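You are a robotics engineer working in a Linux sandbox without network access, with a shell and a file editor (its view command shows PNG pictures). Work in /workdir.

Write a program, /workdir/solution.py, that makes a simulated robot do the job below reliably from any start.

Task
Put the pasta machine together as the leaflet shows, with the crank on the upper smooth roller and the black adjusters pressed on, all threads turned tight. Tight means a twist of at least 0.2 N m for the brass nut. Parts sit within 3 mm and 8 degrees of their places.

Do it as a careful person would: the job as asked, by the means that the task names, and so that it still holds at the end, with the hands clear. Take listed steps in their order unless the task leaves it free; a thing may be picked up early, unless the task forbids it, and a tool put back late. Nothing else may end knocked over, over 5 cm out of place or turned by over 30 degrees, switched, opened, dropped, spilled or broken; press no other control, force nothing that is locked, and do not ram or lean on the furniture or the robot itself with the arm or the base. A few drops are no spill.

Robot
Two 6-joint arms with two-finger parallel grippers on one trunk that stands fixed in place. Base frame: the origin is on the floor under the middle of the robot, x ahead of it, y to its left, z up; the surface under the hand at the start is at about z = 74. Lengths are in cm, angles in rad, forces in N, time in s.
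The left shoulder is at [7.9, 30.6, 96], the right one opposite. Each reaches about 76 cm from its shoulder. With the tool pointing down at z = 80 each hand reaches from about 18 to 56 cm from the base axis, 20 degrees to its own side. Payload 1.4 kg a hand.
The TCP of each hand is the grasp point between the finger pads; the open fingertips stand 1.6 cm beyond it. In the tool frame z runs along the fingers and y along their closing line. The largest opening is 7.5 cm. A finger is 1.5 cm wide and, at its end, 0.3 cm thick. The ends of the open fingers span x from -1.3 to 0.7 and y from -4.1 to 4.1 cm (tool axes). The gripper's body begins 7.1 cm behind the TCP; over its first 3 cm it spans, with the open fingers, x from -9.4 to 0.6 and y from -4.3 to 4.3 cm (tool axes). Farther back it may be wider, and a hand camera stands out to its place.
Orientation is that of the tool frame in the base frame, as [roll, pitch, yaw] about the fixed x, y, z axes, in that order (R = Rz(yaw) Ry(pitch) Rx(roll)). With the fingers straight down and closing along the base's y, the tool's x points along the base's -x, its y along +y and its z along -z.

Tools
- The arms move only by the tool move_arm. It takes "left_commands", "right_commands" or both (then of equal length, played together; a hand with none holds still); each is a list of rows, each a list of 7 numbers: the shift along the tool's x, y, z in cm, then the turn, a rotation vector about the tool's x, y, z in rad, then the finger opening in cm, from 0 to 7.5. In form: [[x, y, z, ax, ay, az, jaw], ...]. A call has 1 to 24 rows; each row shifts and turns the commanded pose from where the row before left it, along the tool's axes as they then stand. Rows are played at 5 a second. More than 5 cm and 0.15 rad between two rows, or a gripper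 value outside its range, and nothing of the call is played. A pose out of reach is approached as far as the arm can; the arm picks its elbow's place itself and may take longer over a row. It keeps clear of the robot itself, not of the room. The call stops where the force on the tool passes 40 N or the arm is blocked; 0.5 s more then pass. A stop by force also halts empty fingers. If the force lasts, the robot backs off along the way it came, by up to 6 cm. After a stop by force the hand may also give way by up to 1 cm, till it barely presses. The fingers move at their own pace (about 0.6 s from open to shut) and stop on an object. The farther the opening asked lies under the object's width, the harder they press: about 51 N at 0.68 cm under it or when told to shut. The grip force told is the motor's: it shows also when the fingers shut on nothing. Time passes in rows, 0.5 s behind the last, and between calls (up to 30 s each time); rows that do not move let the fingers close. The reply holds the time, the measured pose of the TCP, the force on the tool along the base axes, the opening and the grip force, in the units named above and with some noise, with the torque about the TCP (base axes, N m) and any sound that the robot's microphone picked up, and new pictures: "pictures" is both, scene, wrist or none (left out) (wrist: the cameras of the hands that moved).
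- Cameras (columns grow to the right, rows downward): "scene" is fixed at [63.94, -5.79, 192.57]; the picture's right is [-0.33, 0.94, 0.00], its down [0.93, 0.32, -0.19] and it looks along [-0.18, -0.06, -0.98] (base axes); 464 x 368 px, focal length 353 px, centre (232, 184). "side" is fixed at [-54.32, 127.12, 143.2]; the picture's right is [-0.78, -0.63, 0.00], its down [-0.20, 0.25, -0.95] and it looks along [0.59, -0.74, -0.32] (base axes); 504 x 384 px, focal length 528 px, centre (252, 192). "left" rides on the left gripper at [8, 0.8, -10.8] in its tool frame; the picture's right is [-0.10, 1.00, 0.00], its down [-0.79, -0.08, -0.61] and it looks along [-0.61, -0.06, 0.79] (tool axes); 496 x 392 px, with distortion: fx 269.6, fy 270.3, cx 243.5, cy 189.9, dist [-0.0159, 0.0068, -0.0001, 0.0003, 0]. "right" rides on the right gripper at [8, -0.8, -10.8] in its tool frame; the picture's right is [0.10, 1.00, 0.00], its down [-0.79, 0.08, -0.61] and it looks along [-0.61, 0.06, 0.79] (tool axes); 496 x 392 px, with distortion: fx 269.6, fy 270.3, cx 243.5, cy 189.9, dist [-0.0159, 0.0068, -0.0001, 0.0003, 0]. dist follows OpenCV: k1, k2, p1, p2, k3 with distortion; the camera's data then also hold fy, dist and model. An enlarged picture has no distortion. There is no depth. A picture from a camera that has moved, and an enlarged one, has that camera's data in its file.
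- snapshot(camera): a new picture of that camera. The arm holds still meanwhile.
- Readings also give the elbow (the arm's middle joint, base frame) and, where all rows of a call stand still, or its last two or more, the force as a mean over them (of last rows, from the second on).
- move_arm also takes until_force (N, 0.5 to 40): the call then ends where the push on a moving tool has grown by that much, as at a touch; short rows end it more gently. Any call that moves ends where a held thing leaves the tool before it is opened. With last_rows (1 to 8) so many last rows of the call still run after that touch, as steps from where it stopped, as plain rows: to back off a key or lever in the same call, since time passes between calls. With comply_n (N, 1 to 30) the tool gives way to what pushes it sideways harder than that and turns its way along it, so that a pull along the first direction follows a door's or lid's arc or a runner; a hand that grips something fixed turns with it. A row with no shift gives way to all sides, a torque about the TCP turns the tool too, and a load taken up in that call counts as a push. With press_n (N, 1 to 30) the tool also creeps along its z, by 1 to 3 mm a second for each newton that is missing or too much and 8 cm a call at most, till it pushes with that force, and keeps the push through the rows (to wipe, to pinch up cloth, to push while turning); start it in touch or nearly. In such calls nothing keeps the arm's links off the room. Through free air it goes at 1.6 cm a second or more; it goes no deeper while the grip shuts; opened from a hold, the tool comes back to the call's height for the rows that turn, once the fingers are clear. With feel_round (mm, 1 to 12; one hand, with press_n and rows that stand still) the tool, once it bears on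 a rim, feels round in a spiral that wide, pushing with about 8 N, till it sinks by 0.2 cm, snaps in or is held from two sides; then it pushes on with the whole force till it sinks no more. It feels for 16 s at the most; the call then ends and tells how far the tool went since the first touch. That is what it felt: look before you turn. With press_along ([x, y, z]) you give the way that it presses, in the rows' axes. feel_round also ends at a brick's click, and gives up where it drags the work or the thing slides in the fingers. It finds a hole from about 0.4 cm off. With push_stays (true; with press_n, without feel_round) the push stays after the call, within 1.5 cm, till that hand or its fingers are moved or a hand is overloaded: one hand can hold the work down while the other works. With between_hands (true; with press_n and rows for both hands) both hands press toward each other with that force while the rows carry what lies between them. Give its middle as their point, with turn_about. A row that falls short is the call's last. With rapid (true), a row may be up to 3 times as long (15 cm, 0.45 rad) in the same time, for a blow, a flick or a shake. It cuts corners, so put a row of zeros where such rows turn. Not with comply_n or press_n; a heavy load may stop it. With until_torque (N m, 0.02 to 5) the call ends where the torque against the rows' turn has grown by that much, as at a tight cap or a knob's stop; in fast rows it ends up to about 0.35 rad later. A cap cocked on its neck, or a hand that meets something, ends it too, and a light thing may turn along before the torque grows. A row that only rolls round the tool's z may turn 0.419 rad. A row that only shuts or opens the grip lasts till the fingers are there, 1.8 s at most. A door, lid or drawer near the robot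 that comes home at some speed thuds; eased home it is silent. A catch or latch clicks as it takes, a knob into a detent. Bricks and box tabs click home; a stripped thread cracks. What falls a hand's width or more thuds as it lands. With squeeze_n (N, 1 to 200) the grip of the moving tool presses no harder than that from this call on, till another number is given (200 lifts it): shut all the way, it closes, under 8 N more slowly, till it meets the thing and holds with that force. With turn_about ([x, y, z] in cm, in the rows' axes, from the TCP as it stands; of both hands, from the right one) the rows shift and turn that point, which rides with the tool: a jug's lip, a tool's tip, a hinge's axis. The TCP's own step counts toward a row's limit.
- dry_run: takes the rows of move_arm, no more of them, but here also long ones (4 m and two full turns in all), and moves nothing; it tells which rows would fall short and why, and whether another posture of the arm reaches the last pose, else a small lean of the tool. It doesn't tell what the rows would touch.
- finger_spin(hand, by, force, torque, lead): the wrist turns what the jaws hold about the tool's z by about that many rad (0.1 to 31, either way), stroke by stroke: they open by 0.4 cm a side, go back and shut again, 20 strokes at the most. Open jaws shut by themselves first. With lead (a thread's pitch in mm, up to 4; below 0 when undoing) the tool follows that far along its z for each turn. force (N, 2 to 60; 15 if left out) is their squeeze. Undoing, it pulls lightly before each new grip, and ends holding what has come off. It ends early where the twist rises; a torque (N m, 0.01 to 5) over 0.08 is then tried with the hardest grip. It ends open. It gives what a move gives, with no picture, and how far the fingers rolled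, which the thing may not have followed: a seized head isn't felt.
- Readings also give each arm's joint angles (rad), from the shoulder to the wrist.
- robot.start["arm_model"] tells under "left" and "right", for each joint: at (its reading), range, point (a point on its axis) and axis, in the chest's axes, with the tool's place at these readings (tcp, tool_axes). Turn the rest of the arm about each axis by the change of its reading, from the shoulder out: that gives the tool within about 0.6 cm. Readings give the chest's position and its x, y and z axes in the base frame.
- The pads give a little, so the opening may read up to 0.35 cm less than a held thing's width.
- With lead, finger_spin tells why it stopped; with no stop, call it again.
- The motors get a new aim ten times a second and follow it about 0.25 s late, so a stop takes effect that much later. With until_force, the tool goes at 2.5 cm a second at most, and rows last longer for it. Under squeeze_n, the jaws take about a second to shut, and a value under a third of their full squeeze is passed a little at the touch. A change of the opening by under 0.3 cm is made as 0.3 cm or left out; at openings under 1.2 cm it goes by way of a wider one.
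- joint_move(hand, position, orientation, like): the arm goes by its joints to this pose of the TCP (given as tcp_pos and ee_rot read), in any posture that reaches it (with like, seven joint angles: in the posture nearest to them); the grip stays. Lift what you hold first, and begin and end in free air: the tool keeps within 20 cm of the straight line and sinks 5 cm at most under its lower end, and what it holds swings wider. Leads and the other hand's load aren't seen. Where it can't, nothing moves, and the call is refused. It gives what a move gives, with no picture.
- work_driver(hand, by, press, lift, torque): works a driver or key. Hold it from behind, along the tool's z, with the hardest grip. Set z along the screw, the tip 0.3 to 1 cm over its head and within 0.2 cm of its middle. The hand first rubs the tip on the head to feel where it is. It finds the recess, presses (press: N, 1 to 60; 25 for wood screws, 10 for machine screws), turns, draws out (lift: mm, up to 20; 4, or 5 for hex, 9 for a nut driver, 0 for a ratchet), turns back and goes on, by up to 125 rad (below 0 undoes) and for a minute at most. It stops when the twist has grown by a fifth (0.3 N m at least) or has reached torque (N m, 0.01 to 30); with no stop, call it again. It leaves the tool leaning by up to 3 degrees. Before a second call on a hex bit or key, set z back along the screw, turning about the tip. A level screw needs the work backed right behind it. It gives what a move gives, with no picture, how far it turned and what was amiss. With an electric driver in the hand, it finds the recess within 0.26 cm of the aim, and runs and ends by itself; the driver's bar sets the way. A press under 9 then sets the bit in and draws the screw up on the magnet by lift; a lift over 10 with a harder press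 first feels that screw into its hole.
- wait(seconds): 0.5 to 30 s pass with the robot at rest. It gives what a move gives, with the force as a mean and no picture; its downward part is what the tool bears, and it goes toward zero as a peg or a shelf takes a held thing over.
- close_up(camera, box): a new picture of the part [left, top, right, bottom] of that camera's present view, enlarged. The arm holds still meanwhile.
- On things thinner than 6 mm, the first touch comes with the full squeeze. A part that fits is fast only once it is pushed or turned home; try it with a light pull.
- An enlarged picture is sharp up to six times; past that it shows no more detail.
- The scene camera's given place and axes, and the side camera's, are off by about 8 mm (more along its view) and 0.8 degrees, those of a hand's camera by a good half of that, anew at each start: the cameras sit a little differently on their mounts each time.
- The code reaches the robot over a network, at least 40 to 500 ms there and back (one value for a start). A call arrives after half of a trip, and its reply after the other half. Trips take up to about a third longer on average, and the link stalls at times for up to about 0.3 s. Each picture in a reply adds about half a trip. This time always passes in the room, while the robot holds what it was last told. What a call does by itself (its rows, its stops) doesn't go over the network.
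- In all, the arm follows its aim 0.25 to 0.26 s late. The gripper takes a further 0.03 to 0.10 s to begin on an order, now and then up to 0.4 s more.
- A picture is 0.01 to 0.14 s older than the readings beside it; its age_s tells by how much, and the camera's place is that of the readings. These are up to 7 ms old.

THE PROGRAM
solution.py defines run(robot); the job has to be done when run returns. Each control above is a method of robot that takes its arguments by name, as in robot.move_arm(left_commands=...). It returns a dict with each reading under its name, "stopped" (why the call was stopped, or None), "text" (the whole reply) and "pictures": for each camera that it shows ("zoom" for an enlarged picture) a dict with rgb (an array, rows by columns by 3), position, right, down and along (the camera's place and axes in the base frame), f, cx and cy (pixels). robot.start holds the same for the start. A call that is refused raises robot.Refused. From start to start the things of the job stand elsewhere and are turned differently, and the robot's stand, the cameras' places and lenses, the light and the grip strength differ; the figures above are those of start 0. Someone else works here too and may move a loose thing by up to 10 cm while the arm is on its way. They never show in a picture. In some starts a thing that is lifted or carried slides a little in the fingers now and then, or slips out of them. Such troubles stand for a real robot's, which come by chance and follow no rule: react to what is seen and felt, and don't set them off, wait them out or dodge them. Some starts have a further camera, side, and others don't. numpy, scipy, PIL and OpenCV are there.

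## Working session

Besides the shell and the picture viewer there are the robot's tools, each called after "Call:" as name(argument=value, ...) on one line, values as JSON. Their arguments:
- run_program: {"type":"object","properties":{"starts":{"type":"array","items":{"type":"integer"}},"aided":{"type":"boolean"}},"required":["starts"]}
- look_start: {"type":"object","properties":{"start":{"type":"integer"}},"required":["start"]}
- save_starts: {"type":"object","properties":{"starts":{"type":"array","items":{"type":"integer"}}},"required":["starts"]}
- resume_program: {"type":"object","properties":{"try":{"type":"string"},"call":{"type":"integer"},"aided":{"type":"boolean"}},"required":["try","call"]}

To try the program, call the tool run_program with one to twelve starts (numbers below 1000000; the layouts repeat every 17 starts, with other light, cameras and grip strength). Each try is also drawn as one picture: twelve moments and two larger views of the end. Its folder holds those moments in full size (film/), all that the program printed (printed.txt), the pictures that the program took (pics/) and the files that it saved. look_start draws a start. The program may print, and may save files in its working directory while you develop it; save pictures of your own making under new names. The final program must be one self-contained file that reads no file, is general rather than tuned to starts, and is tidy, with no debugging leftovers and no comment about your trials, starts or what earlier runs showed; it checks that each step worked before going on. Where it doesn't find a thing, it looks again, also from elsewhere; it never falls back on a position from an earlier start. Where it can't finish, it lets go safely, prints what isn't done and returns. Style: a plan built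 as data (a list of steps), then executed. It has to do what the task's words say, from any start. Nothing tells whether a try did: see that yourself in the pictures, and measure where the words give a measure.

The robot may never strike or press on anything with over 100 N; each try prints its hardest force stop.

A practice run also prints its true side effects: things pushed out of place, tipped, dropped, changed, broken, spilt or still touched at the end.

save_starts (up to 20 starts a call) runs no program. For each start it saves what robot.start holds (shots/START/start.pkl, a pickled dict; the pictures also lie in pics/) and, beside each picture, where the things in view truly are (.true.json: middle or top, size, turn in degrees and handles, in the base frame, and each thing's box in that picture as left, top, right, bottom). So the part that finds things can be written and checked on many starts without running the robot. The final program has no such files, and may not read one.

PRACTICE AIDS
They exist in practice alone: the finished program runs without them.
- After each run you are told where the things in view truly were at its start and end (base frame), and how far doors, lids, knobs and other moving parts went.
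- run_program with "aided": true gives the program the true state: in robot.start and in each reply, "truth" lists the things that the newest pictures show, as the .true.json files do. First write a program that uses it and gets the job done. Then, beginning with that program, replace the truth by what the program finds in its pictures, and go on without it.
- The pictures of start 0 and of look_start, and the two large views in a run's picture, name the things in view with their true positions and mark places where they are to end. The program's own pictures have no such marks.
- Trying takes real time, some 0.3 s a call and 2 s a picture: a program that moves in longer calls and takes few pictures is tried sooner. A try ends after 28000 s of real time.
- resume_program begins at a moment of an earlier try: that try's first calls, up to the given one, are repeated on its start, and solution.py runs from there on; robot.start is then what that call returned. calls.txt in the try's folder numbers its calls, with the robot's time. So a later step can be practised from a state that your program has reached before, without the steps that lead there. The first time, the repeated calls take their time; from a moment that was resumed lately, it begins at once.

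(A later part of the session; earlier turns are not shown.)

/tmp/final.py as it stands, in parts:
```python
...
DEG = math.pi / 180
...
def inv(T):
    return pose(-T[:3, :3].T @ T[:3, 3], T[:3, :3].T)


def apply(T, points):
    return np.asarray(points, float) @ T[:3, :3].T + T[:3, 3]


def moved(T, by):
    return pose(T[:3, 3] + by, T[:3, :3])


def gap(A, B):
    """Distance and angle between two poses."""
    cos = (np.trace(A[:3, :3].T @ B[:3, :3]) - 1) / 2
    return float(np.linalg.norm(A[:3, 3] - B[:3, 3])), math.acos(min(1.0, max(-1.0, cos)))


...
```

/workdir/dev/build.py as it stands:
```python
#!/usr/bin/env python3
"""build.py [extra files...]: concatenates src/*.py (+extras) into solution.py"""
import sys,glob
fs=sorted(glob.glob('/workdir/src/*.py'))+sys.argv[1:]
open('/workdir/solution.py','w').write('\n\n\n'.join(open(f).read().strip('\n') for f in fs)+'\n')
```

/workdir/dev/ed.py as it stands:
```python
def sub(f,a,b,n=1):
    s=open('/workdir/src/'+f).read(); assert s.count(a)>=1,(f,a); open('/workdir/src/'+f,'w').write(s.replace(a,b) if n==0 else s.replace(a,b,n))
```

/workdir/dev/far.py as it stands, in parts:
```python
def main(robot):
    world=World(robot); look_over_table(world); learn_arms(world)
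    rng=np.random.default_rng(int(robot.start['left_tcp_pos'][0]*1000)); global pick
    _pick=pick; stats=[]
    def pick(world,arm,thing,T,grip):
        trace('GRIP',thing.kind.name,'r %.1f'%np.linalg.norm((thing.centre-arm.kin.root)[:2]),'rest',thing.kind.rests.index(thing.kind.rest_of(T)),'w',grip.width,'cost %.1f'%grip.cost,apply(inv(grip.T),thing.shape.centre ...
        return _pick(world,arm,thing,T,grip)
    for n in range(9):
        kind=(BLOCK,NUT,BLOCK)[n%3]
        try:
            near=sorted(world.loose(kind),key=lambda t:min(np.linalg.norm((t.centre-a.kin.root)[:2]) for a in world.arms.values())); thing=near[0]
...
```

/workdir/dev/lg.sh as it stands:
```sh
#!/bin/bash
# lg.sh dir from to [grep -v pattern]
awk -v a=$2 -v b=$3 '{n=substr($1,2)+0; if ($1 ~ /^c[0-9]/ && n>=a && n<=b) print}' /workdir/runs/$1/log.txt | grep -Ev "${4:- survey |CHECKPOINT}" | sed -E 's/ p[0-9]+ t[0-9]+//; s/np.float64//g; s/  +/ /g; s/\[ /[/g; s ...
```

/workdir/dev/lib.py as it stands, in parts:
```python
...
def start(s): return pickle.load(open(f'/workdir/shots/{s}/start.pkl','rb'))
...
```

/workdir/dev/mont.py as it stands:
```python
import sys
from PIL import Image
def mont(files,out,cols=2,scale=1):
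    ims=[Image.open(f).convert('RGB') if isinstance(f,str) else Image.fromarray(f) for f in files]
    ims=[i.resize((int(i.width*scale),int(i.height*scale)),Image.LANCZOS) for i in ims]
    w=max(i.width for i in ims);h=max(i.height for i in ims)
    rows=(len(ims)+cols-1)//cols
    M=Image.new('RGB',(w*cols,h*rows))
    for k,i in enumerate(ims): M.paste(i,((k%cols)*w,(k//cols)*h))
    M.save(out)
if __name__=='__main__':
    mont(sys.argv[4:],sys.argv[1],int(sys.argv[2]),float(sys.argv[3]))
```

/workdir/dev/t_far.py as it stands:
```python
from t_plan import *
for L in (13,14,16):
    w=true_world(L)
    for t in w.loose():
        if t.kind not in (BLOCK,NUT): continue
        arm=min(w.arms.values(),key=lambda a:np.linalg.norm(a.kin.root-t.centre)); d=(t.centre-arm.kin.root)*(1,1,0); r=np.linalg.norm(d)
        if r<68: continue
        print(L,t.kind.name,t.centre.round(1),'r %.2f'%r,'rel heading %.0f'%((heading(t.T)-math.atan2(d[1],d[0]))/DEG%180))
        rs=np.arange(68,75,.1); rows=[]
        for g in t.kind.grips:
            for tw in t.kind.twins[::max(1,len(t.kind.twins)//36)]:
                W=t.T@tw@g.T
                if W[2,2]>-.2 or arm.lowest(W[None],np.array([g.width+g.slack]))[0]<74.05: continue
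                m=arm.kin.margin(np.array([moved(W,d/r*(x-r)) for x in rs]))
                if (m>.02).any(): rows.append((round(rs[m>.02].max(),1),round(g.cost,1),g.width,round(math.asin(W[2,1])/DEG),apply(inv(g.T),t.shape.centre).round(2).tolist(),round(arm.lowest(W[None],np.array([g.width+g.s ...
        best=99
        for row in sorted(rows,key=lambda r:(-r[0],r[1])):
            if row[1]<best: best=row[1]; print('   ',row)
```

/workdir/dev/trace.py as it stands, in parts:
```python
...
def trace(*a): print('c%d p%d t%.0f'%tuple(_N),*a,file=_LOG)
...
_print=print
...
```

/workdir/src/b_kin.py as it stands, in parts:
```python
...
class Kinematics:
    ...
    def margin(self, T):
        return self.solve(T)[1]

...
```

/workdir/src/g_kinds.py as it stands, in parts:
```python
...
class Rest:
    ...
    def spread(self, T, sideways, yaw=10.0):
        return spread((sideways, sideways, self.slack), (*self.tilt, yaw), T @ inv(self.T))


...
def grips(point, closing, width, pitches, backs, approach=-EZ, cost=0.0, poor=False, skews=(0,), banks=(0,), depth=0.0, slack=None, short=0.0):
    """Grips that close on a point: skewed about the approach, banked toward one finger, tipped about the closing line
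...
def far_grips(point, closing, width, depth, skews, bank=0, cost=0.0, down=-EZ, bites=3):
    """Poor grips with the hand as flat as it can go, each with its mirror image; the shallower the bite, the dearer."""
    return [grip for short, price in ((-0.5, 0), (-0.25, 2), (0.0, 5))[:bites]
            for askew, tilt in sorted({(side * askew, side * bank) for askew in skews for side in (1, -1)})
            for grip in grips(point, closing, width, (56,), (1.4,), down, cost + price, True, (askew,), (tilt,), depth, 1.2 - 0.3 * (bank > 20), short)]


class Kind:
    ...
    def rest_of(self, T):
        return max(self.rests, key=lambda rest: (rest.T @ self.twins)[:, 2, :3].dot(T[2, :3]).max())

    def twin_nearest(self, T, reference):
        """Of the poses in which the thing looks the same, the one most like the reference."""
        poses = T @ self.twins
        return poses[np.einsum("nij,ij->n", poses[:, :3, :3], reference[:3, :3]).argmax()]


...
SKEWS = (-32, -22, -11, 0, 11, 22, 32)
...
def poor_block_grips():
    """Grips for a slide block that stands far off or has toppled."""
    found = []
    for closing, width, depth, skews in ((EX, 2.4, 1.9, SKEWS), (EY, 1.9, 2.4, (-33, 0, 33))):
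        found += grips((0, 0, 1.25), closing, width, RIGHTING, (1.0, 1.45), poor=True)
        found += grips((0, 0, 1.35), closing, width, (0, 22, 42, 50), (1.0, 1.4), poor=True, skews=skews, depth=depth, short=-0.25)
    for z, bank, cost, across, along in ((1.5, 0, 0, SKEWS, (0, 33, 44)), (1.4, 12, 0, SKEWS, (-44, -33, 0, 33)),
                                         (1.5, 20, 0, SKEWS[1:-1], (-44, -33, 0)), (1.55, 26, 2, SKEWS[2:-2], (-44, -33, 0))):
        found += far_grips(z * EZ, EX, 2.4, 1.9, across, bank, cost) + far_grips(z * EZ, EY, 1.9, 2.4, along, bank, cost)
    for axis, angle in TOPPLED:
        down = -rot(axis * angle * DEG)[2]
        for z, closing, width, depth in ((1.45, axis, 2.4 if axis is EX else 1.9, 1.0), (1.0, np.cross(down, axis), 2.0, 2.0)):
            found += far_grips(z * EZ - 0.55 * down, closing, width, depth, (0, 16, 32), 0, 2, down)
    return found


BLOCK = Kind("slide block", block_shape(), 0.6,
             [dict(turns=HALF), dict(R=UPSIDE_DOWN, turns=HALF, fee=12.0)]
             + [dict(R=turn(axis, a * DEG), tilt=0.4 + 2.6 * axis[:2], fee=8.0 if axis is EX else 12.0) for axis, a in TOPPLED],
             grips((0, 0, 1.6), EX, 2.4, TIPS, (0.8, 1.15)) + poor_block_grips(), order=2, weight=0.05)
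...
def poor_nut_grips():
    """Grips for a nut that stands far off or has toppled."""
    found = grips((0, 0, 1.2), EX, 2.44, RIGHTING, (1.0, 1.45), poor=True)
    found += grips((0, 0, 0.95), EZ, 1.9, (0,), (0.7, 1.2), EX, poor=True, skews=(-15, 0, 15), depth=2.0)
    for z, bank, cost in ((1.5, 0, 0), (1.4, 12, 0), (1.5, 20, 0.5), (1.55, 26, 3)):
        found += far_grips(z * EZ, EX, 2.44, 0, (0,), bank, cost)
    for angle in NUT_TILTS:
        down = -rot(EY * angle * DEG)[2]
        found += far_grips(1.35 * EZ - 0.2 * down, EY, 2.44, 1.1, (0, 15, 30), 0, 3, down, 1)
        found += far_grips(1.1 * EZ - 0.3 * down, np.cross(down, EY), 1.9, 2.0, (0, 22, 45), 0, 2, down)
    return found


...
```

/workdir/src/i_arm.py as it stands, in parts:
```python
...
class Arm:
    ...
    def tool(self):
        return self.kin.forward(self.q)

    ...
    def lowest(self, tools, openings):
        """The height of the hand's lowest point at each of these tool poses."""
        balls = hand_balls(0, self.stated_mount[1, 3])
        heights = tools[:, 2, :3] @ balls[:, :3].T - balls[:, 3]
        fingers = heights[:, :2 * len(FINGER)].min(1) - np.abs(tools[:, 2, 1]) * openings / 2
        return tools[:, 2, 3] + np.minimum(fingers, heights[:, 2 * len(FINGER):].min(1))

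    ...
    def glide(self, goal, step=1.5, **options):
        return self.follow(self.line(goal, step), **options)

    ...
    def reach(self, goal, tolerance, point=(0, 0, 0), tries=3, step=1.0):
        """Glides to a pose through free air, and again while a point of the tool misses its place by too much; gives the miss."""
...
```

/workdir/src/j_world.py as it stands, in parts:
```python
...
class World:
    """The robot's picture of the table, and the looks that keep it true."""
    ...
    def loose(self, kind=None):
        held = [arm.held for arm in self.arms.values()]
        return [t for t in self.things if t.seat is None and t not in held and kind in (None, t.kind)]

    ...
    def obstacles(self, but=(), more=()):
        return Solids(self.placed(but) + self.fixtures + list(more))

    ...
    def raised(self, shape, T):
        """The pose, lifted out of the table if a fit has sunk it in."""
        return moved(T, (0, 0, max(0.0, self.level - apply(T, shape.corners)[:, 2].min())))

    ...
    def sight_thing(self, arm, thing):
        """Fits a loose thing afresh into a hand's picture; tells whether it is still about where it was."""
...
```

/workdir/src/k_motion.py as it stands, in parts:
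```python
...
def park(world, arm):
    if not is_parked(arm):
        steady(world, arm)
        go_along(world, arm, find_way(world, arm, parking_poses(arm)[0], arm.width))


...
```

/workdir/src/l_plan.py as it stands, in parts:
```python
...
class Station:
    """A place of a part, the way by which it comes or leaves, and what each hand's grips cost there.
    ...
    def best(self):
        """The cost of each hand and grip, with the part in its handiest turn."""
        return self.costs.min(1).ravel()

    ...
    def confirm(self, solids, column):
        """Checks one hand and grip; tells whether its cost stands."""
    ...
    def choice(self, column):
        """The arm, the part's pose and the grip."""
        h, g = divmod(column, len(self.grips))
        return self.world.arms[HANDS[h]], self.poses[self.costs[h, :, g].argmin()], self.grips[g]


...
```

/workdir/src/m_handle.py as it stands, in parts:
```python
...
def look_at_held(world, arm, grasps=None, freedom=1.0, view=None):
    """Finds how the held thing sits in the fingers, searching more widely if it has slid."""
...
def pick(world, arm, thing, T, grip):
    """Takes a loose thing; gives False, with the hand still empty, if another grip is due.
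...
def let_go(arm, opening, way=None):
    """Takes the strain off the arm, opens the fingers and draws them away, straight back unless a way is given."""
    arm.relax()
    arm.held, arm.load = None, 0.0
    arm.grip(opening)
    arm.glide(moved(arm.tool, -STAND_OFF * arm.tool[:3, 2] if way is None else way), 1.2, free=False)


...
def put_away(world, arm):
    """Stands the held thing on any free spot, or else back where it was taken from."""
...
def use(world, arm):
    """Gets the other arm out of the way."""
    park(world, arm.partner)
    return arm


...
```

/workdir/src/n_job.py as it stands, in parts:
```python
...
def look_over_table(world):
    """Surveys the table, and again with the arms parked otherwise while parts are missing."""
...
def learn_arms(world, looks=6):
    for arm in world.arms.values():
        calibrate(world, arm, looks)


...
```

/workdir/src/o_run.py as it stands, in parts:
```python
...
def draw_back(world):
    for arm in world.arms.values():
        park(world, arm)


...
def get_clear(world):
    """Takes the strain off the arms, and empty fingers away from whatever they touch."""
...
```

```bash
cd /workdir/dev; python3 - <<'E'
from ed import sub
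sub('g_kinds.py','''    return [grip for short, price in ((-0.5, 0), (-0.25, 2), (0.0, 5))[:bites]
            for askew, tilt in sorted({(side * askew, side * bank) for askew in skews for side in (1, -1)})
            for grip in grips(point, closing, width, (56,), (1.4,), down, cost + price, True, (askew,), (tilt,), depth, 1.2 - 0.3 * (bank > 20), short)]
''','''    pitch, slack = np.interp(bank, (12, 20, 26), (56, 57, 58)), np.interp(bank, (20, 26), (1.2, 0.9))
    return [grip for short, price in ((-0.5, 0), (-0.25, 2), (0.0, 5))[:bites]
            for askew, tilt in sorted({(side * askew, side * bank) for askew in skews for side in (1, -1)})
            for grip in grips(point, closing, width, (pitch,), (1.4,), down, cost + price, True, (askew,), (tilt,), depth, slack, short)]
''')
sub('g_kinds.py',"(1.5, 20, 0, SKEWS[1:-1], (-44, -33, 0)), (1.55, 26, 2, SKEWS[2:-2], (-44, -33, 0))","(1.5, 20, 0, SKEWS, (-44, -33, 0, 33)), (1.58, 26, 2, (-22, 0, 22), (-33, 0, 11, 22, 33))")
sub('g_kinds.py',"(1.55, 26, 3)","(1.6, 26, 3)")
E
cat > far2.py <<'E'
def main(robot):
    world=World(robot); look_over_table(world); learn_arms(world); stats=[]
    rng=np.random.default_rng(int(robot.start['left_tcp_pos'][0]*1000))
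    rad=lambda t:min(np.linalg.norm((t.centre-a.kin.root)[:2]) for a in world.arms.values())
    kind=BLOCK; thing=max(world.loose(kind),key=rad); T0=None; tried={}
    for n in range(8):
        try:
            thing=max(world.loose(kind),key=rad); st=Station(world,thing,thing.T); solids=world.obstacles([thing]); ok=[]
            for col in np.flatnonzero(np.isfinite(st.best)):
                while np.isfinite(st.best[col]) and not st.confirm(solids,col): pass
                if np.isfinite(st.best[col]): ok.append(col)
            def name(col):
                arm,T,g=st.choice(col); R=inv(T)@T@g.T
                return (round(g.width,1),round(abs(math.asin((T@g.T)[2,1])/DEG)),round(gap(g.T,g.settled)[1]/DEG),round(apply(inv(g.T),thing.shape.centre)[2],1))
            trace('OPTIONS',thing.kind.rests.index(thing.kind.rest_of(thing.T)),'r %.2f'%rad(thing),[name(c) for c in ok])
            deep=[c for c in ok if name(c)[3]<1.4] or ok
            if not deep: stats.append('none'); break
            col=min(deep,key=lambda c:tried.get(name(c),0)+rng.uniform(0,.9)); tried[name(col)]=tried.get(name(col),0)+1
            arm,T,grip=st.choice(col); nm=name(col); world.letdowns.clear(); trace('GRIP',nm)
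            for _ in range(2):
                got=pick(world,use(world,arm),thing,kind.twin_nearest(thing.T,T),grip)
                if got: break
            r=rad(thing)
            if not got: stats.append((nm,round(r,1),'nopick')); trace('RESULT',stats[-1]); continue
            T0=T0 if T0 is not None else thing.T
            sup=look_at_held(world,arm); stats.append((nm,round(r,1),'ok',round(sup,2),arm.width)); trace('RESULT',stats[-1],apply(arm.grasp,thing.shape.centre))
            Tb=kind.twin_nearest(world.raised(kind.shape,T0),arm.tool@arm.grasp); tool=Tb@inv(arm.grasp)
            if arm.kin.margin(tool)[0]<0 or arm.lowest(tool[None],np.array([arm.width+1]))[0]<world.level-.1:
                trace('cannot put back',arm.kin.margin(tool)); tool=T@grip.T; tool=moved(tool,(0,0,world.level-apply(tool@arm.grasp,thing.shape.corners)[:,2].min()))
            arm.reach(moved(tool,(0,0,.6)),.2); arm.load=0; arm.glide(moved(tool,(0,0,-.3)),.3,free=False,rest=2); thing.T=world.raised(kind.shape,arm.tool@arm.grasp); thing.cov=spread((.3,.3,.1),3)
            let_go(arm,arm.width+1.2); world.sight_thing(arm,thing); park(world,arm); 
            if n%2: look_over_table(world)
        except Exception as e:
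            trace('TROUBLE',e,'' if isinstance(e,Trouble) else traceback.format_exc()); stats.append((nm,'X')); trace('RESULT',stats[-1]); get_clear(world)
            for arm in world.arms.values():
                if arm.held: put_away(world,arm)
            look_over_table(world)
    draw_back(world)
E
cd ..; python3 dev/build.py dev/trace.py dev/far2.py; cd dev; python3 t_far.py | sed -e 's/np.float64//g' | grep -A8 "^14"
```

```text
14 slide block [77.4 28.9 75. ] r 71.42 rel heading 140
    ((73.8), 13.7, 1.9, 26, [0.44, -0.25, 1.68], (0.14))
    ((73.5), 10.7, 1.9, 26, [0.57, -0.25, 1.46], (0.14))
    ((73.3), 8.7, 1.9, 26, [0.71, -0.25, 1.25], (0.14))
    ((72.7), 7.6, 1.9, 26, [0.71, -0.25, 1.25], (0.14))
    ((71.7), 7.0, 1.9, 20, [0.53, -0.17, 1.45], (0.24))
    ((71.5), 5.0, 1.9, 20, [0.67, -0.17, 1.24], (0.24))
    ((69.8), 4.2, 1.9, 12, [0.6, -0.08, 1.2], (0.32))
16 brass nut [70.4 -4.  75. ] r 69.48 rel heading 158
```

Call:
run_program(starts=[14,31,48,65,13,30], aided=true)

```text
start 14: the program ran to its end; ended at 272 s after 158 calls; force stops 0; side effects: none; picture: runs/062_start14/film.png
truly, at the start (base frame, cm): machine base middle [55.4, 6.3, 80.6], turned -89.0 degrees; smooth roller middle [45.7, 34.1, 76.6], turned -74.0 degrees; ribbed roller middle [51.9, 35.9, 76.6], turned -74.0 degrees; smooth roller middle [68.4, 43.5, 75.3], turned -83.0 degrees; ribbed roller middle [39.5, 32.2, 76.6], turned -74.0 degrees; slide block middle [67.3, 0.7, 75.0], turned 104.0 degrees; slide block middle [38.5, -13.2, 75.0], turned 165.0 degrees; side frame middle [56.3, -24.2, 79.9], turned -69.0 degrees; top bar middle [38.4, -26.6, 76.1], turned -136.0 degrees; slide block middle [77.4, 28.9, 75.0], turned 139.0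 degrees; slide block middle [34.2, -13.1, 75.0], turned -180.0 degrees; side frame middle [58.8, -30.7, 79.9], turned -69.0 degrees; top bar middle [39.2, -44.0, 75.1], turned -164.0 degrees; gear guard middle [70.5, 17.0, 79.4], turned -26.0 degrees; crank handle middle [42.4, -2.1, 75.0], turned -90.0 degrees; brass nut middle [71.1, -25.3, 74.9], turned -180.0 degrees
truly, at the end (base frame, cm): machine base middle [55.4, 6.3, 80.6], turned -89.0 degrees; smooth roller middle [45.7, 34.1, 76.6], turned -74.0 degrees; ribbed roller middle [51.9, 35.9, 76.6], turned -74.0 degrees; smooth roller middle [68.4, 43.5, 75.3], turned -83.0 degrees; ribbed roller middle [39.5, 32.2, 76.6], turned -74.0 degrees; slide block middle [67.3, 0.7, 75.0], turned 104.0 degrees; slide block middle [38.5, -13.2, 75.0], turned 165.0 degrees; side frame middle [56.3, -24.2, 79.9], turned -69.0 degrees; top bar middle [38.4, -26.6, 76.1], turned -136.0 degrees; slide block middle [77.1, 28.4, 74.9], turned 149.0 degrees; slide block middle [34.2, -13.1, 75.0], turned -180.0 degrees; side frame middle [58.8, -30.7, 79.9], turned -69.0 degrees; top bar middle [39.2, -44.0, 75.1], turned -164.0 degrees; gear guard middle [70.2, 16.5, 79.4], turned -25.0 degrees; crank handle middle [42.4, -2.1, 75.0], turned -90.0 degrees; brass nut middle [71.1, -25.3, 74.9], turned -180.0 degrees

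start 31: the program ran to its end; ended at 214 s after 127 calls; force stops 0; side effects: none; picture: runs/062_start31/film.png
truly, at the start (base frame, cm): machine base middle [55.4, 6.3, 80.6], turned -89.0 degrees; smooth roller middle [45.7, 34.1, 76.6], turned -74.0 degrees; ribbed roller middle [51.9, 35.9, 76.6], turned -74.0 degrees; smooth roller middle [68.4, 43.5, 75.3], turned -83.0 degrees; ribbed roller middle [39.5, 32.2, 76.6], turned -74.0 degrees; slide block middle [67.3, 0.7, 75.0], turned 104.0 degrees; slide block middle [38.5, -13.2, 75.0], turned 165.0 degrees; side frame middle [56.3, -24.2, 79.9], turned -69.0 degrees; top bar middle [38.4, -26.6, 76.1], turned -136.0 degrees; slide block middle [77.4, 28.9, 75.0], turned 139.0 degrees; slide block middle [34.2, -13.1, 75.0], turned -180.0 degrees; side frame middle [58.8, -30.7, 79.9], turned -69.0 degrees; top bar middle [39.2, -44.0, 75.1], turned -164.0 degrees; gear guard middle [70.5, 17.0, 79.4], turned -26.0 degrees; crank handle middle [42.4, -2.1, 75.0], turned -90.0 degrees; brass nut middle [71.1, -25.3, 74.9], turned -180.0 degrees
truly, at the end (base frame, cm): machine base middle [55.4, 6.3, 80.6], turned -89.0 degrees; smooth roller middle [45.7, 34.1, 76.6], turned -74.0 degrees; ribbed roller middle [51.9, 35.9, 76.6], turned -74.0 degrees; smooth roller middle [68.4, 43.5, 75.3], turned -83.0 degrees; ribbed roller middle [39.5, 32.2, 76.6], turned -74.0 degrees; slide block middle [67.3, 0.7, 75.0], turned 104.0 degrees; slide block middle [38.5, -13.2, 75.0], turned 165.0 degrees; side frame middle [56.3, -24.2, 79.9], turned -69.0 degrees; top bar middle [38.4, -26.6, 76.1], turned -136.0 degrees; slide block middle [76.4, 28.9, 75.0], turned 154.0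 degrees; slide block middle [34.2, -13.1, 75.0], turned -180.0 degrees; side frame middle [58.8, -30.7, 79.9], turned -69.0 degrees; top bar middle [39.2, -44.0, 75.1], turned -164.0 degrees; gear guard middle [70.5, 16.8, 79.4], turned -26.0 degrees; crank handle middle [42.4, -2.1, 75.0], turned -90.0 degrees; brass nut middle [71.1, -25.3, 74.9], turned -180.0 degrees

start 48: the program ran to its end; ended at 149 s after 69 calls; force stops 0; side effects: none; picture: runs/062_start48/film.png
truly, at the start (base frame, cm): machine base middle [55.4, 6.3, 80.6], turned -89.0 degrees; smooth roller middle [45.7, 34.1, 76.6], turned -74.0 degrees; ribbed roller middle [51.9, 35.9, 76.6], turned -74.0 degrees; smooth roller middle [68.4, 43.5, 75.3], turned -83.0 degrees; ribbed roller middle [39.5, 32.2, 76.6], turned -74.0 degrees; slide block middle [67.3, 0.7, 75.0], turned 104.0 degrees; slide block middle [38.5, -13.2, 75.0], turned 165.0 degrees; side frame middle [56.3, -24.2, 79.9], turned -69.0 degrees; top bar middle [38.4, -26.6, 76.1], turned -136.0 degrees; slide block middle [77.4, 28.9, 75.0], turned 139.0 degrees; slide block middle [34.2, -13.1, 75.0], turned -180.0 degrees; side frame middle [58.8, -30.7, 79.9], turned -69.0 degrees; top bar middle [39.2, -44.0, 75.1], turned -164.0 degrees; gear guard middle [70.5, 17.0, 79.4], turned -26.0 degrees; crank handle middle [42.4, -2.1, 75.0], turned -90.0 degrees; brass nut middle [71.1, -25.3, 74.9], turned -180.0 degrees
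truly, at the end (base frame, cm): machine base middle [55.4, 6.3, 80.6], turned -89.0 degrees; smooth roller middle [45.7, 34.1, 76.6], turned -74.0 degrees; ribbed roller middle [51.9, 35.9, 76.6], turned -74.0 degrees; smooth roller middle [68.4, 43.5, 75.3], turned -83.0 degrees; ribbed roller middle [39.5, 32.2, 76.6], turned -74.0 degrees; slide block middle [67.3, 0.7, 75.0], turned 104.0 degrees; slide block middle [38.5, -13.2, 75.0], turned 165.0 degrees; side frame middle [56.3, -24.2, 79.9], turned -69.0 degrees; top bar middle [38.4, -26.6, 76.1], turned -136.0 degrees; slide block middle [78.6, 29.2, 74.9], turned 118.0 degrees; slide block middle [34.2, -13.1, 75.0], turned -180.0 degrees; side frame middle [58.8, -30.7, 79.9], turned -69.0 degrees; top bar middle [39.2, -44.0, 75.1], turned -164.0 degrees; gear guard middle [70.3, 16.4, 79.4], turned -26.0 degrees; crank handle middle [42.4, -2.1, 75.0], turned -90.0 degrees; brass nut middle [71.1, -25.3, 74.9], turned -180.0 degrees

start 65: the program ran to its end; ended at 103 s after 45 calls; force stops 0; side effects: none; picture: runs/062_start65/film.png
truly, at the start (base frame, cm): machine base middle [55.4, 6.3, 80.6], turned -89.0 degrees; smooth roller middle [45.7, 34.1, 76.6], turned -74.0 degrees; ribbed roller middle [51.9, 35.9, 76.6], turned -74.0 degrees; smooth roller middle [68.4, 43.5, 75.3], turned -83.0 degrees; ribbed roller middle [39.5, 32.2, 76.6], turned -74.0 degrees; slide block middle [67.3, 0.7, 75.0], turned 104.0 degrees; slide block middle [38.5, -13.2, 75.0], turned 165.0 degrees; side frame middle [56.3, -24.2, 79.9], turned -69.0 degrees; top bar middle [38.4, -26.6, 76.1], turned -136.0 degrees; slide block middle [77.4, 28.9, 75.0], turned 139.0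 degrees; slide block middle [34.2, -13.1, 75.0], turned -180.0 degrees; side frame middle [58.8, -30.7, 79.9], turned -69.0 degrees; top bar middle [39.2, -44.0, 75.1], turned -164.0 degrees; gear guard middle [70.5, 17.0, 79.4], turned -26.0 degrees; crank handle middle [42.4, -2.1, 75.0], turned -90.0 degrees; brass nut middle [71.1, -25.3, 74.9], turned -180.0 degrees
truly, at the end (base frame, cm): machine base middle [55.4, 6.3, 80.6], turned -89.0 degrees; smooth roller middle [45.7, 34.1, 76.6], turned -74.0 degrees; ribbed roller middle [51.9, 35.9, 76.6], turned -74.0 degrees; smooth roller middle [68.4, 43.5, 75.3], turned -83.0 degrees; ribbed roller middle [39.5, 32.2, 76.6], turned -74.0 degrees; slide block middle [67.3, 0.7, 75.0], turned 104.0 degrees; slide block middle [38.5, -13.2, 75.0], turned 165.0 degrees; side frame middle [56.3, -24.2, 79.9], turned -69.0 degrees; top bar middle [38.4, -26.6, 76.1], turned -136.0 degrees; slide block middle [77.4, 28.9, 75.0], turned 139.0 degrees; slide block middle [34.2, -13.1, 75.0], turned -180.0 degrees; side frame middle [58.8, -30.7, 79.9], turned -69.0 degrees; top bar middle [39.2, -44.0, 75.1], turned -164.0 degrees; gear guard middle [70.5, 17.0, 79.4], turned -26.0 degrees; crank handle middle [42.4, -2.1, 75.0], turned -90.0 degrees; brass nut middle [71.1, -25.3, 74.9], turned -180.0 degrees

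start 13: the program ran to its end; ended at 181 s after 111 calls; force stops 0; side effects: none; picture: runs/062_start13/film.png
truly, at the start (base frame, cm): machine base middle [54.6, 2.0, 80.6], turned -92.0 degrees; smooth roller middle [43.8, 32.3, 76.6], turned -90.0 degrees; ribbed roller middle [50.3, 32.3, 76.6], turned -90.0 degrees; smooth roller middle [56.8, 32.2, 76.6], turned -90.0 degrees; ribbed roller middle [37.3, 32.3, 76.6], turned -90.0 degrees; slide block middle [65.9, 9.2, 75.0], turned 172.0 degrees; slide block middle [70.5, 4.7, 75.0], turned -74.0 degrees; side frame middle [65.0, -22.4, 79.9], turned -73.0 degrees; top bar middle [46.1, -22.3, 76.3], turned -112.0 degrees; slide block middle [73.2, -5.1, 75.0], turned 149.0 degrees; slide block middle [67.8, -8.7, 75.0], turned 178.0 degrees; side frame middle [67.1, -29.1, 79.9], turned -73.0 degrees; top bar middle [36.0, -36.0, 75.1], turned 4.0 degrees; gear guard middle [68.3, 20.3, 79.4], turned 149.0 degrees; crank handle middle [39.6, 5.6, 75.0], turned -114.0 degrees; brass nut middle [49.9, -35.5, 74.9], turned -47.0 degrees
truly, at the end (base frame, cm): machine base middle [54.6, 2.0, 80.6], turned -92.0 degrees; smooth roller middle [43.8, 32.3, 76.6], turned -90.0 degrees; ribbed roller middle [50.3, 32.3, 76.6], turned -90.0 degrees; smooth roller middle [56.8, 32.2, 76.6], turned -90.0 degrees; ribbed roller middle [37.3, 32.3, 76.6], turned -90.0 degrees; slide block middle [65.9, 9.2, 75.0], turned 172.0 degrees; slide block middle [70.5, 4.7, 75.0], turned -74.0 degrees; side frame middle [65.0, -22.4, 79.9], turned -73.0 degrees; top bar middle [46.1, -22.3, 76.3], turned -112.0 degrees; slide block middle [74.9, -5.0, 75.0], turned 135.0 degrees;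 slide block middle [67.8, -8.7, 75.0], turned 178.0 degrees; side frame middle [67.1, -29.1, 79.9], turned -73.0 degrees; top bar middle [36.0, -36.0, 75.1], turned 4.0 degrees; gear guard middle [68.3, 20.3, 79.4], turned 149.0 degrees; crank handle middle [39.6, 5.6, 75.0], turned -114.0 degrees; brass nut middle [49.9, -35.5, 74.9], turned -47.0 degrees

start 30: the program ran to its end; ended at 208 s after 96 calls; force stops 1, the hardest at 68 N; side effects: none; picture: runs/062_start30/film.png
truly, at the start (base frame, cm): machine base middle [54.6, 2.0, 80.6], turned -92.0 degrees; smooth roller middle [43.8, 32.3, 76.6], turned -90.0 degrees; ribbed roller middle [50.3, 32.3, 76.6], turned -90.0 degrees; smooth roller middle [56.8, 32.2, 76.6], turned -90.0 degrees; ribbed roller middle [37.3, 32.3, 76.6], turned -90.0 degrees; slide block middle [65.9, 9.2, 75.0], turned 172.0 degrees; slide block middle [70.5, 4.7, 75.0], turned -74.0 degrees; side frame middle [65.0, -22.4, 79.9], turned -73.0 degrees; top bar middle [46.1, -22.3, 76.3], turned -112.0 degrees; slide block middle [73.2, -5.1, 75.0], turned 149.0 degrees; slide block middle [67.8, -8.7, 75.0], turned 178.0 degrees; side frame middle [67.1, -29.1, 79.9], turned -73.0 degrees; top bar middle [36.0, -36.0, 75.1], turned 4.0 degrees; gear guard middle [68.3, 20.3, 79.4], turned 149.0 degrees; crank handle middle [39.6, 5.6, 75.0], turned -114.0 degrees; brass nut middle [49.9, -35.5, 74.9], turned -47.0 degrees
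truly, at the end (base frame, cm): machine base middle [54.6, 2.0, 80.6], turned -92.0 degrees; smooth roller middle [43.8, 32.3, 76.6], turned -90.0 degrees; ribbed roller middle [50.3, 32.3, 76.6], turned -90.0 degrees; smooth roller middle [56.8, 32.2, 76.6], turned -90.0 degrees; ribbed roller middle [37.3, 32.3, 76.6], turned -90.0 degrees; slide block middle [65.9, 9.2, 75.0], turned 172.0 degrees; slide block middle [70.5, 4.7, 75.0], turned -74.0 degrees; side frame middle [64.8, -22.5, 79.9], turned -73.0 degrees; top bar middle [46.1, -22.3, 76.3], turned -112.0 degrees; slide block middle [74.7, -5.4, 75.0], turned 149.0 degrees; slide block middle [67.8, -8.7, 75.0], turned 178.0 degrees; side frame middle [67.1, -29.1, 79.9], turned -73.0 degrees; top bar middle [36.0, -36.0, 75.1], turned 4.0 degrees; gear guard middle [68.3, 20.3, 79.4], turned 149.0 degrees; crank handle middle [39.6, 5.6, 75.0], turned -114.0 degrees; brass nut middle [49.9, -35.5, 74.9], turned -47.0 degrees
```

```bash
cd /workdir; for s in 14 31 48 65 13 30; do echo == $s; bash dev/lg.sh 062_start$s 35 200 "survey|rivals|sight |CHECK" | grep -E "OPTIONS|RESULT|TROUBLE|LOST|stopped|thing|POOR|pick|closing|cannot" | sed -e 's/slide block//; s/; the commanded.*//' | cut -c1-150 | head -34; done
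```

```text
== 14
c47 OPTIONS 0 r 72.28 [(1.9, 26, 28, (1.3)), (1.9, 26, 28, (1.3)), (1.9, 26, 28, (1.5)), (1.9, 26, 28, (1.5)), (1.9, 26, 28, (1.7)), (1.9, 26, 28, (1.
c50 thing  score .93 [-.02 .08 -.34] turn .4 [78.24 28.82 74.56]
c50 pick left  off .35 .4 room .10 margin .30
c53 closing [.27 -.27 .1]
c60 RESULT ((1.9, 26, 28, (1.3)), (72.3), 'ok', .76, 1.39) [1.11 -.45 1.29]
c66 thing  score .68 [.02 .08 -.29] turn 1.1 [78.28 28.81 74.55]
c68 OPTIONS 0 r 72.29 [(1.9, 25, 28, (1.3)), (1.9, 25, 28, (1.3)), (1.9, 25, 28, (1.5)), (1.9, 25, 28, (1.5)), (1.9, 25, 28, (1.7)), (1.9, 25, 28, (1.
c70 pick left  off .00 .0 room .13 margin .28
c72 closing [-.09 -.03 -.02]
c78 RESULT ((1.9, 25, 28, (1.3)), (72.3), 'ok', .73, 1.98) [.62 -.36 1.2]
c84 thing  score .67 [-.06 -.05 -.29] turn 1.2 [78.19 28.75 74.55]
c100 OPTIONS 0 r 72.41 [(1.9, 20, 20, (1.4)), (1.9, 20, 20, (1.4)), (1.9, 20, 20, (1.7)), (1.9, 20, 20, (1.7)), (1.9, 26, 26, (1.3)), (1.9, 26, 26, (1
c104 thing  score .96 [-.08 .03 -.27] turn .8 [78.32 28.81 74.57]
c104 pick left  off .28 .8 room .14 margin .27
c106 closing [-.02 -.08 .08]
c111 RESULT ((1.9, 26, 26, (1.3)), (72.3), 'ok', .88, 1.52) [.88 -.23 1.54]
c119 thing  score .92 [-.29 -.19 -.34] turn .3 [77.91 28.54 74.51]
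c121 OPTIONS 0 r 71.92 [(1.9, 20, 20, (1.7)), (1.9, 20, 20, (1.7)), (1.9, 26, 28, (1.3)), (1.9, 26, 28, (1.3)), (1.9, 26, 28, (1.5)), (1.9, 26, 28, (1
c123 pick left  off .00 .0 room .10 margin .36
c127 closing [-0. -.16 .09]
c132 RESULT ((1.9, 26, 28, (1.3)), (71.9), 'ok', .88, 1.9) [.64 .02 .96]
c132 cannot put back [-1.35]
c139 thing  score .36 [-.04 -.1 .07] turn 83.3 [77.89 28.58 75.22]
c156 OPTIONS 3 r 72.00 []
== 31
c45 OPTIONS 0 r 72.36 [(1.9, 26, 28, (1.3)), (1.9, 26, 28, (1.3)), (1.9, 26, 28, (1.5)), (1.9, 26, 28, (1.5)), (1.9, 26, 28, (1.7)), (1.9, 26, 28, (1.
c48 thing  score .88 [.13 .18 -.15] turn .2 [78.49 28.59 74.85]
c48 pick left  off .27 .2 room .06 margin .27
c51 closing [.05 -.19 -.01]
c56 RESULT ((1.9, 26, 28, (1.3)), (72.5), 'ok', .77, 1.56) [.76 -.28 1.39]
c64 thing  score .83 [-1.27 .99 -.05] turn 15.3 [77.48 29.54 74.9]
c66 OPTIONS 0 r 71.47 [(1.9, 12, 12, (1.4)), (1.9, 12, 12, (1.4)), (1.9, 12, 12, (1.6)), (1.9, 12, 12, (1.6)), (1.9, 20, 20, (1.2)), (1.9, 20, 20, (1.
c68 pick left  off .00 .0 room .25 margin .30
c73 closing [-.05 .09 -.1]
c79 RESULT ((1.9, 20, 20, (1.2)), (71.5), 'ok', .71, 1.98) [.82 -.16 1.36]
c79 cannot put back [-.24]
c87 thing  score .86 [.04 .03 -.09] turn 1.8 [77.71 29.49 74.87]
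c104 OPTIONS 0 r 72.37 [(1.9, 20, 20, (1.2)), (1.9, 20, 20, (1.2)), (1.9, 20, 20, (1.4)), (1.9, 20, 20, (1.4)), (1.9, 20, 20, (1.7)), (1.9, 20, 20, (1
c108 thing  score .86 [.02 .12 -.07] turn .5 [78.4 29.07 74.87]
c108 pick left  off .15 .5 room .10 margin .29
c112 closing [.08 .06 .01]
c117 RESULT ((1.9, 26, 26, (1.3)), (72.4), 'ok', .9, 1.56) [.83 -.12 1.48]
c127 OPTIONS 0 r 72.55 []
== 48
c46 OPTIONS 0 r 72.36 [(1.9, 26, 28, (1.3)), (1.9, 26, 28, (1.3)), (1.9, 26, 28, (1.5)), (1.9, 26, 28, (1.5)), (1.9, 26, 28, (1.7)), (1.9, 26, 28, (1.
c49 pick left  off .00 .0 room .13 margin .29
c54 closing [-.22 .33 .05]
c59 RESULT ((1.9, 26, 28, (1.3)), (72.4), 'ok', .81, 1.98) [.13 -.23 1.49]
c67 thing  score .51 [1.09 1.27 -1.25] turn 70.1 [79.78 29.62 74.71]
c69 OPTIONS 3 r 73.79 []
== 65
c44 OPTIONS 0 r 72.27 []
== 13
c46 OPTIONS 0 r 72.32 [(2.4, 20, 23, (1.2)), (2.4, 20, 23, (1.2)), (2.4, 20, 23, (1.4)), (2.4, 20, 23, (1.4)), (2.4, 20, 23, (1.7)), (2.4, 20, 23, (1.
c49 thing  score .82 [.11 -.11 -.2] turn .4 [73.55 -3.94 74.85]
c49 pick right  off .26 .4 room .20 margin .09
c54 thing  score .77 [.04 .02 -.04] turn .1 [73.59 -3.92 74.8]
c54 pick right  off .06 .1 room .20 margin .07
c57 closing [0. .01 -.04]
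c63 RESULT ((2.4, 20, 23, (1.2)), (72.4), 'ok', .74, 2.44) [.66 .33 1.21]
c63 cannot put back [-.03]
c69 thing  score .71 [-.11 .2 -.18] turn .6 [73.31 -3.55 74.85]
c71 OPTIONS 0 r 72.30 [(2.4, 11, 25, (1.6)), (2.4, 11, 25, (1.6)), (2.4, 19, 23, (1.2)), (2.4, 19, 23, (1.2)), (2.4, 19, 23, (1.4)), (2.4, 19, 23, (1.
c73 pick right  off .00 .0 room .13 margin .11
c76 closing [-.29 .12 .09]
c82 RESULT ((2.4, 19, 23, (1.2)), (72.3), 'ok', .69, 2.44) [.41 .32 1.28]
c90 thing  score .45 [-1.18 .74 -.94] turn 1.3 [72.94 -3.04 74.62]
c109 OPTIONS 5 r 73.96 []
== 30
c42 OPTIONS 0 r 72.18 [(2.4, 12, 25, (1.6)), (2.4, 12, 25, (1.6)), (2.4, 12, 34, (1.6)), (2.4, 12, 34, (1.6)), (2.4, 20, 23, (1.2)), (2.4, 20, 23, (1.
c44 thing  score .88 [.06 .02 -.19] turn .7 [73.44 -4.1 74.75]
c44 pick right  off .20 .7 room .21 margin .12
c49 thing  score .88 [.01 -.03 -.12] turn .1 [73.44 -4.13 74.63]
c49 pick right  off .12 .1 room .21 margin .12
c54 closing [-.11 .09 -.01]
c60 RESULT ((2.4, 20, 23, (1.2)), (72.2), 'ok', .66, 2.49) [.38 .32 1.02]
c68 thing  score .48 [-2.14 .36 -.24] turn 97.7 [71.65 -3.83 75.15]
c70 OPTIONS 0 r 72.54 [(2.4, 12, 25, (1.6)), (2.4, 12, 25, (1.6)), (2.4, 12, 34, (1.6)), (2.4, 12, 34, (1.6)), (2.4, 20, 23, (1.2)), (2.4, 20, 23, (1.
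c72 thing  score .42 [-.82 .56 -.82] turn .7 [72.97 -3.64 74.57]
c74 thing  score .88 [.98 -.49 -.4] turn 60.2 [74.77 -4.69 74.99]
c75 TEXT ['stopped in row 19 (right hand): the force on the tool passed its limit at 68 N (the readings are from after the stop)
c75 stopped right stopped in row 19 (right hand): the force on the tool passed its limit at 68 N (the readings are from after the stop)
c75 TROUBLE the right arm was stopped on its way 
c75 RESULT ((2.4, 20, 23, (1.2)), 'X')
c94 OPTIONS 5 r 73.51 []
```

```bash
cd /workdir; bash dev/lg.sh 062_start30 68 78 "survey|CHECK" | cut -c1-220; sed -n 70,78p runs/062_start30/calls.txt; ls runs/062_start30/film runs/062_start30/ov | tr '\n' ' '; grep -n "class Traced\|def _wrap\|TEXT" -A6 dev/trace.py | head -50
```

```text
c68 rivals [((.37), 1.0, .0, 0), ((.48), 1.0, .0, 4)]
c68 thing slide block score .48 [-2.14 .36 -.24] turn 97.7 [71.65 -3.83 75.15]
c70 OPTIONS 0 r 72.54 [(2.4, 12, 25, (1.6)), (2.4, 12, 25, (1.6)), (2.4, 12, 34, (1.6)), (2.4, 12, 34, (1.6)), (2.4, 20, 23, (1.2)), (2.4, 20, 23, (1.2)), (2.4, 20, 23, (1.4)), (2.4, 20, 23, (1.4)), (
c70 GRIP (2.4, 20, 23, (1.2))
c72 rivals [((.42), 1.0, .0, 0)]
c72 thing slide block score .42 [-.82 .56 -.82] turn .7 [72.97 -3.64 74.57]
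c74 rivals [((.19), .67, .0, 0), ((.3), .67, .0, 0), ((.19), .39, .0, 0), ((.33), .85, .0, 1), ((.12), .02, .0, 1), ((.31), .83, .0, 2), ((.34), .85, .0, 2), ((.41), .68, .0, 3), ((.09), .0, .0, 4), (
c74 thing slide block score .88 [.98 -.49 -.4] turn 60.2 [74.77 -4.69 74.99]
c75 TEXT ['stopped in row 19 (right hand): the force on the tool passed its limit at 68 N (the readings are from after the stop); the commanded pose is now the measured one'] None
c75 stopped right stopped in row 19 (right hand): the force on the tool passed its limit at 68 N (the readings are from after the stop); the commanded pose is now the measured one
c75 TROUBLE the right arm was stopped on its way 
c75 RESULT ((2.4, 20, 23, (1.2)), 'X')
70 154.3 s move_arm
71 160.2 s move_arm
72 160.6 s close_up
73 165.9 s move_arm
74 166.2 s close_up
75 172.9 s move_arm
76 174.3 s wait
77 175.6 s move_arm
78 177.1 s move_arm
runs/062_start30/film: 00_0s.png 01_15s.png 02_28s.png 03_45s.png 04_59s.png 05_82s.png 06_97s.png 07_117s.png 08_131s.png 09_160s.png 10_183s.png 11_208s.png  runs/062_start30/ov: 0014_machine.jpg 0014_machine.pkl 0017_machine.jpg 0017_machine.pkl 0019_machine.jpg 0019_machine.pkl 0021_machine.jpg 0021_machine.pkl 0023_machine.jpg 0023_machine.pkl 0026_machine.jpg 0026_machine.pkl 0028_machine.jpg 0028_machine.pkl 0031_machine.jpg 0031_machine.pkl 0034_machine.jpg 0034_machine.pkl 0036_machine.jpg 0036_machine.pkl 0038_machine.jpg 0038_machine.pkl 0040_machine.jpg 0040_machine.pkl 0042_machine.jpg 0042_machine.pkl 0044_slide_block.jpg 0044_slide_block.pkl 0049_slide_block.jpg 0049_slide_block.pkl 0058_held.jpg 0058_held.pkl 0059_held.jpg 0059_held.pkl 0060_held.jpg 0060_held.pkl 0068_slide_block.jpg 0068_slide_block.pkl 0072_slide_block.jpg 0072_slide_block.pkl 0074_slide_block.jpg 0074_slide_block.pkl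 0094_machine.jpg 0094_machine.pkl 13:            if odd and n!='close_up' and n!='snapshot': trace('TEXT',odd,repr(out.get('heard')))
14-            return out
15-        return call
16-def _names():
17-    d={id(v):k for k,v in globals().items() if isinstance(v,(type,Kind,Shape)) and getattr(v,'__module__',__name__)==__name__}
18-    d.update({id(v.shape):k+'.shape' for k,v in globals().items() if isinstance(v,Kind)}); d.update({id(s):'SEATS[%d]'%k for k,s in enumerate(SEATS)}); return d
19-def checkpoint(world,tag):
```

```bash
cd /workdir; cat > /tmp/x.py <<'E'
def main(robot):
    _print(robot.start['text'][:1300])
    for c in ('scene','right'):
        r=robot.snapshot(camera=c); cv2.imwrite('probe_%s.png'%c, r['pictures'][c]['rgb'][...,::-1])
E
python3 dev/build.py dev/trace.py /tmp/x.py
```

```text
(no output)
```

Call:
resume_program(try="062_start30", call=75, aided=true)

```text
start 30: the program ran to its end; ended at 174 s after 2 calls; force stops 1, the hardest at 68 N; side effects: pm frame0 is still touched; picture: runs/063_start30/film.png
truly, at the start (base frame, cm): machine base middle [54.6, 2.0, 80.6], turned -92.0 degrees; smooth roller middle [43.8, 32.3, 76.6], turned -90.0 degrees; ribbed roller middle [50.3, 32.3, 76.6], turned -90.0 degrees; smooth roller middle [56.8, 32.2, 76.6], turned -90.0 degrees; ribbed roller middle [37.3, 32.3, 76.6], turned -90.0 degrees; slide block middle [65.9, 9.2, 75.0], turned 172.0 degrees; slide block middle [70.5, 4.7, 75.0], turned -74.0 degrees; side frame middle [65.0, -22.4, 79.9], turned -73.0 degrees; top bar middle [46.1, -22.3, 76.3], turned -112.0 degrees; slide block middle [73.2, -5.1, 75.0], turned 149.0 degrees; slide block middle [67.8, -8.7, 75.0], turned 178.0 degrees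; side frame middle [67.1, -29.1, 79.9], turned -73.0 degrees; top bar middle [36.0, -36.0, 75.1], turned 4.0 degrees; gear guard middle [68.3, 20.3, 79.4], turned 149.0 degrees; crank handle middle [39.6, 5.6, 75.0], turned -114.0 degrees; brass nut middle [49.9, -35.5, 74.9], turned -47.0 degrees
truly, at the end (base frame, cm): machine base middle [54.6, 2.0, 80.6], turned -92.0 degrees; smooth roller middle [43.8, 32.3, 76.6], turned -90.0 degrees; ribbed roller middle [50.3, 32.3, 76.6], turned -90.0 degrees; smooth roller middle [56.8, 32.2, 76.6], turned -90.0 degrees; ribbed roller middle [37.3, 32.3, 76.6], turned -90.0 degrees; slide block middle [65.9, 9.2, 75.0], turned 172.0 degrees; slide block middle [70.5, 4.7, 75.0], turned -74.0 degrees; side frame middle [65.0, -22.8, 80.0], turned -72.0 degrees; top bar middle [46.1, -22.3, 76.3], turned -112.0 degrees; slide block middle [74.7, -5.4, 75.0], turned 149.0 degrees; slide block middle [67.8, -8.7, 75.0], turned 178.0 degrees; side frame middle [67.1, -29.1, 79.9], turned -73.0 degrees; top bar middle [36.0, -36.0, 75.1], turned 4.0 degrees; gear guard middle [68.3, 20.3, 79.4], turned 149.0 degrees; crank handle middle [39.6, 5.6, 75.0], turned -114.0 degrees; brass nut middle [49.9, -35.5, 74.9], turned -47.0 degrees
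time: 172.9
left_tcp_pos: [23.68, 33.72, 99.99]
left_ee_rot: [3.135, 0.106, -2.916]
left_wrist_force: [-0.2, -0.1, -0.5]
left_moment: [0.01, 0.02, 0.02]
left_grip_width: 7.5
left_finger_force: 0.0
left_joint angles: [-0.204, -0.276, 0.0, 1.969, 1.342, 1.58, 0.021]
left_elbow: [0.9, 28.9, 121.42]
right_tcp_pos: [58.93, -11.98, 76.67]
right_ee_rot: [2.286, 0.469, -2.871]
right_wrist_force: [3.2, 1.2, 1.5]
right_moment: [-0.33, 0.15, 0.19]
right_grip_width: 3.99
right_finger_force: 0.1
right_joint angles: [0.101, 1.545, 0.0, 0.312, 1.009, 0.653, -0.25]
right_elbow: [34.2, -27.1, 96.73]
right joints allow a turn about the tool's z of: [0.0, -1.745]
chest position: [0.0, -0.01, 96.0]
chest axes: [[1.0, 0.0, 0.0], [0.0, 1.0, 0.0], [0.0, 0.0, 1.0]]
stops so far: 1, the hardest at 68 N
stopped in row 19 (right hand): the force on the tool passed its limit at 68 N (the readings are from after the stop); the commanded pose is now the measured one
```

```bash
cd /workdir; python3 dev/mont.py /tmp/m.jpg 2 1.3 runs/063_start30/probe_scene.png runs/063_start30/probe_right.png
```

```text
(no output)
```

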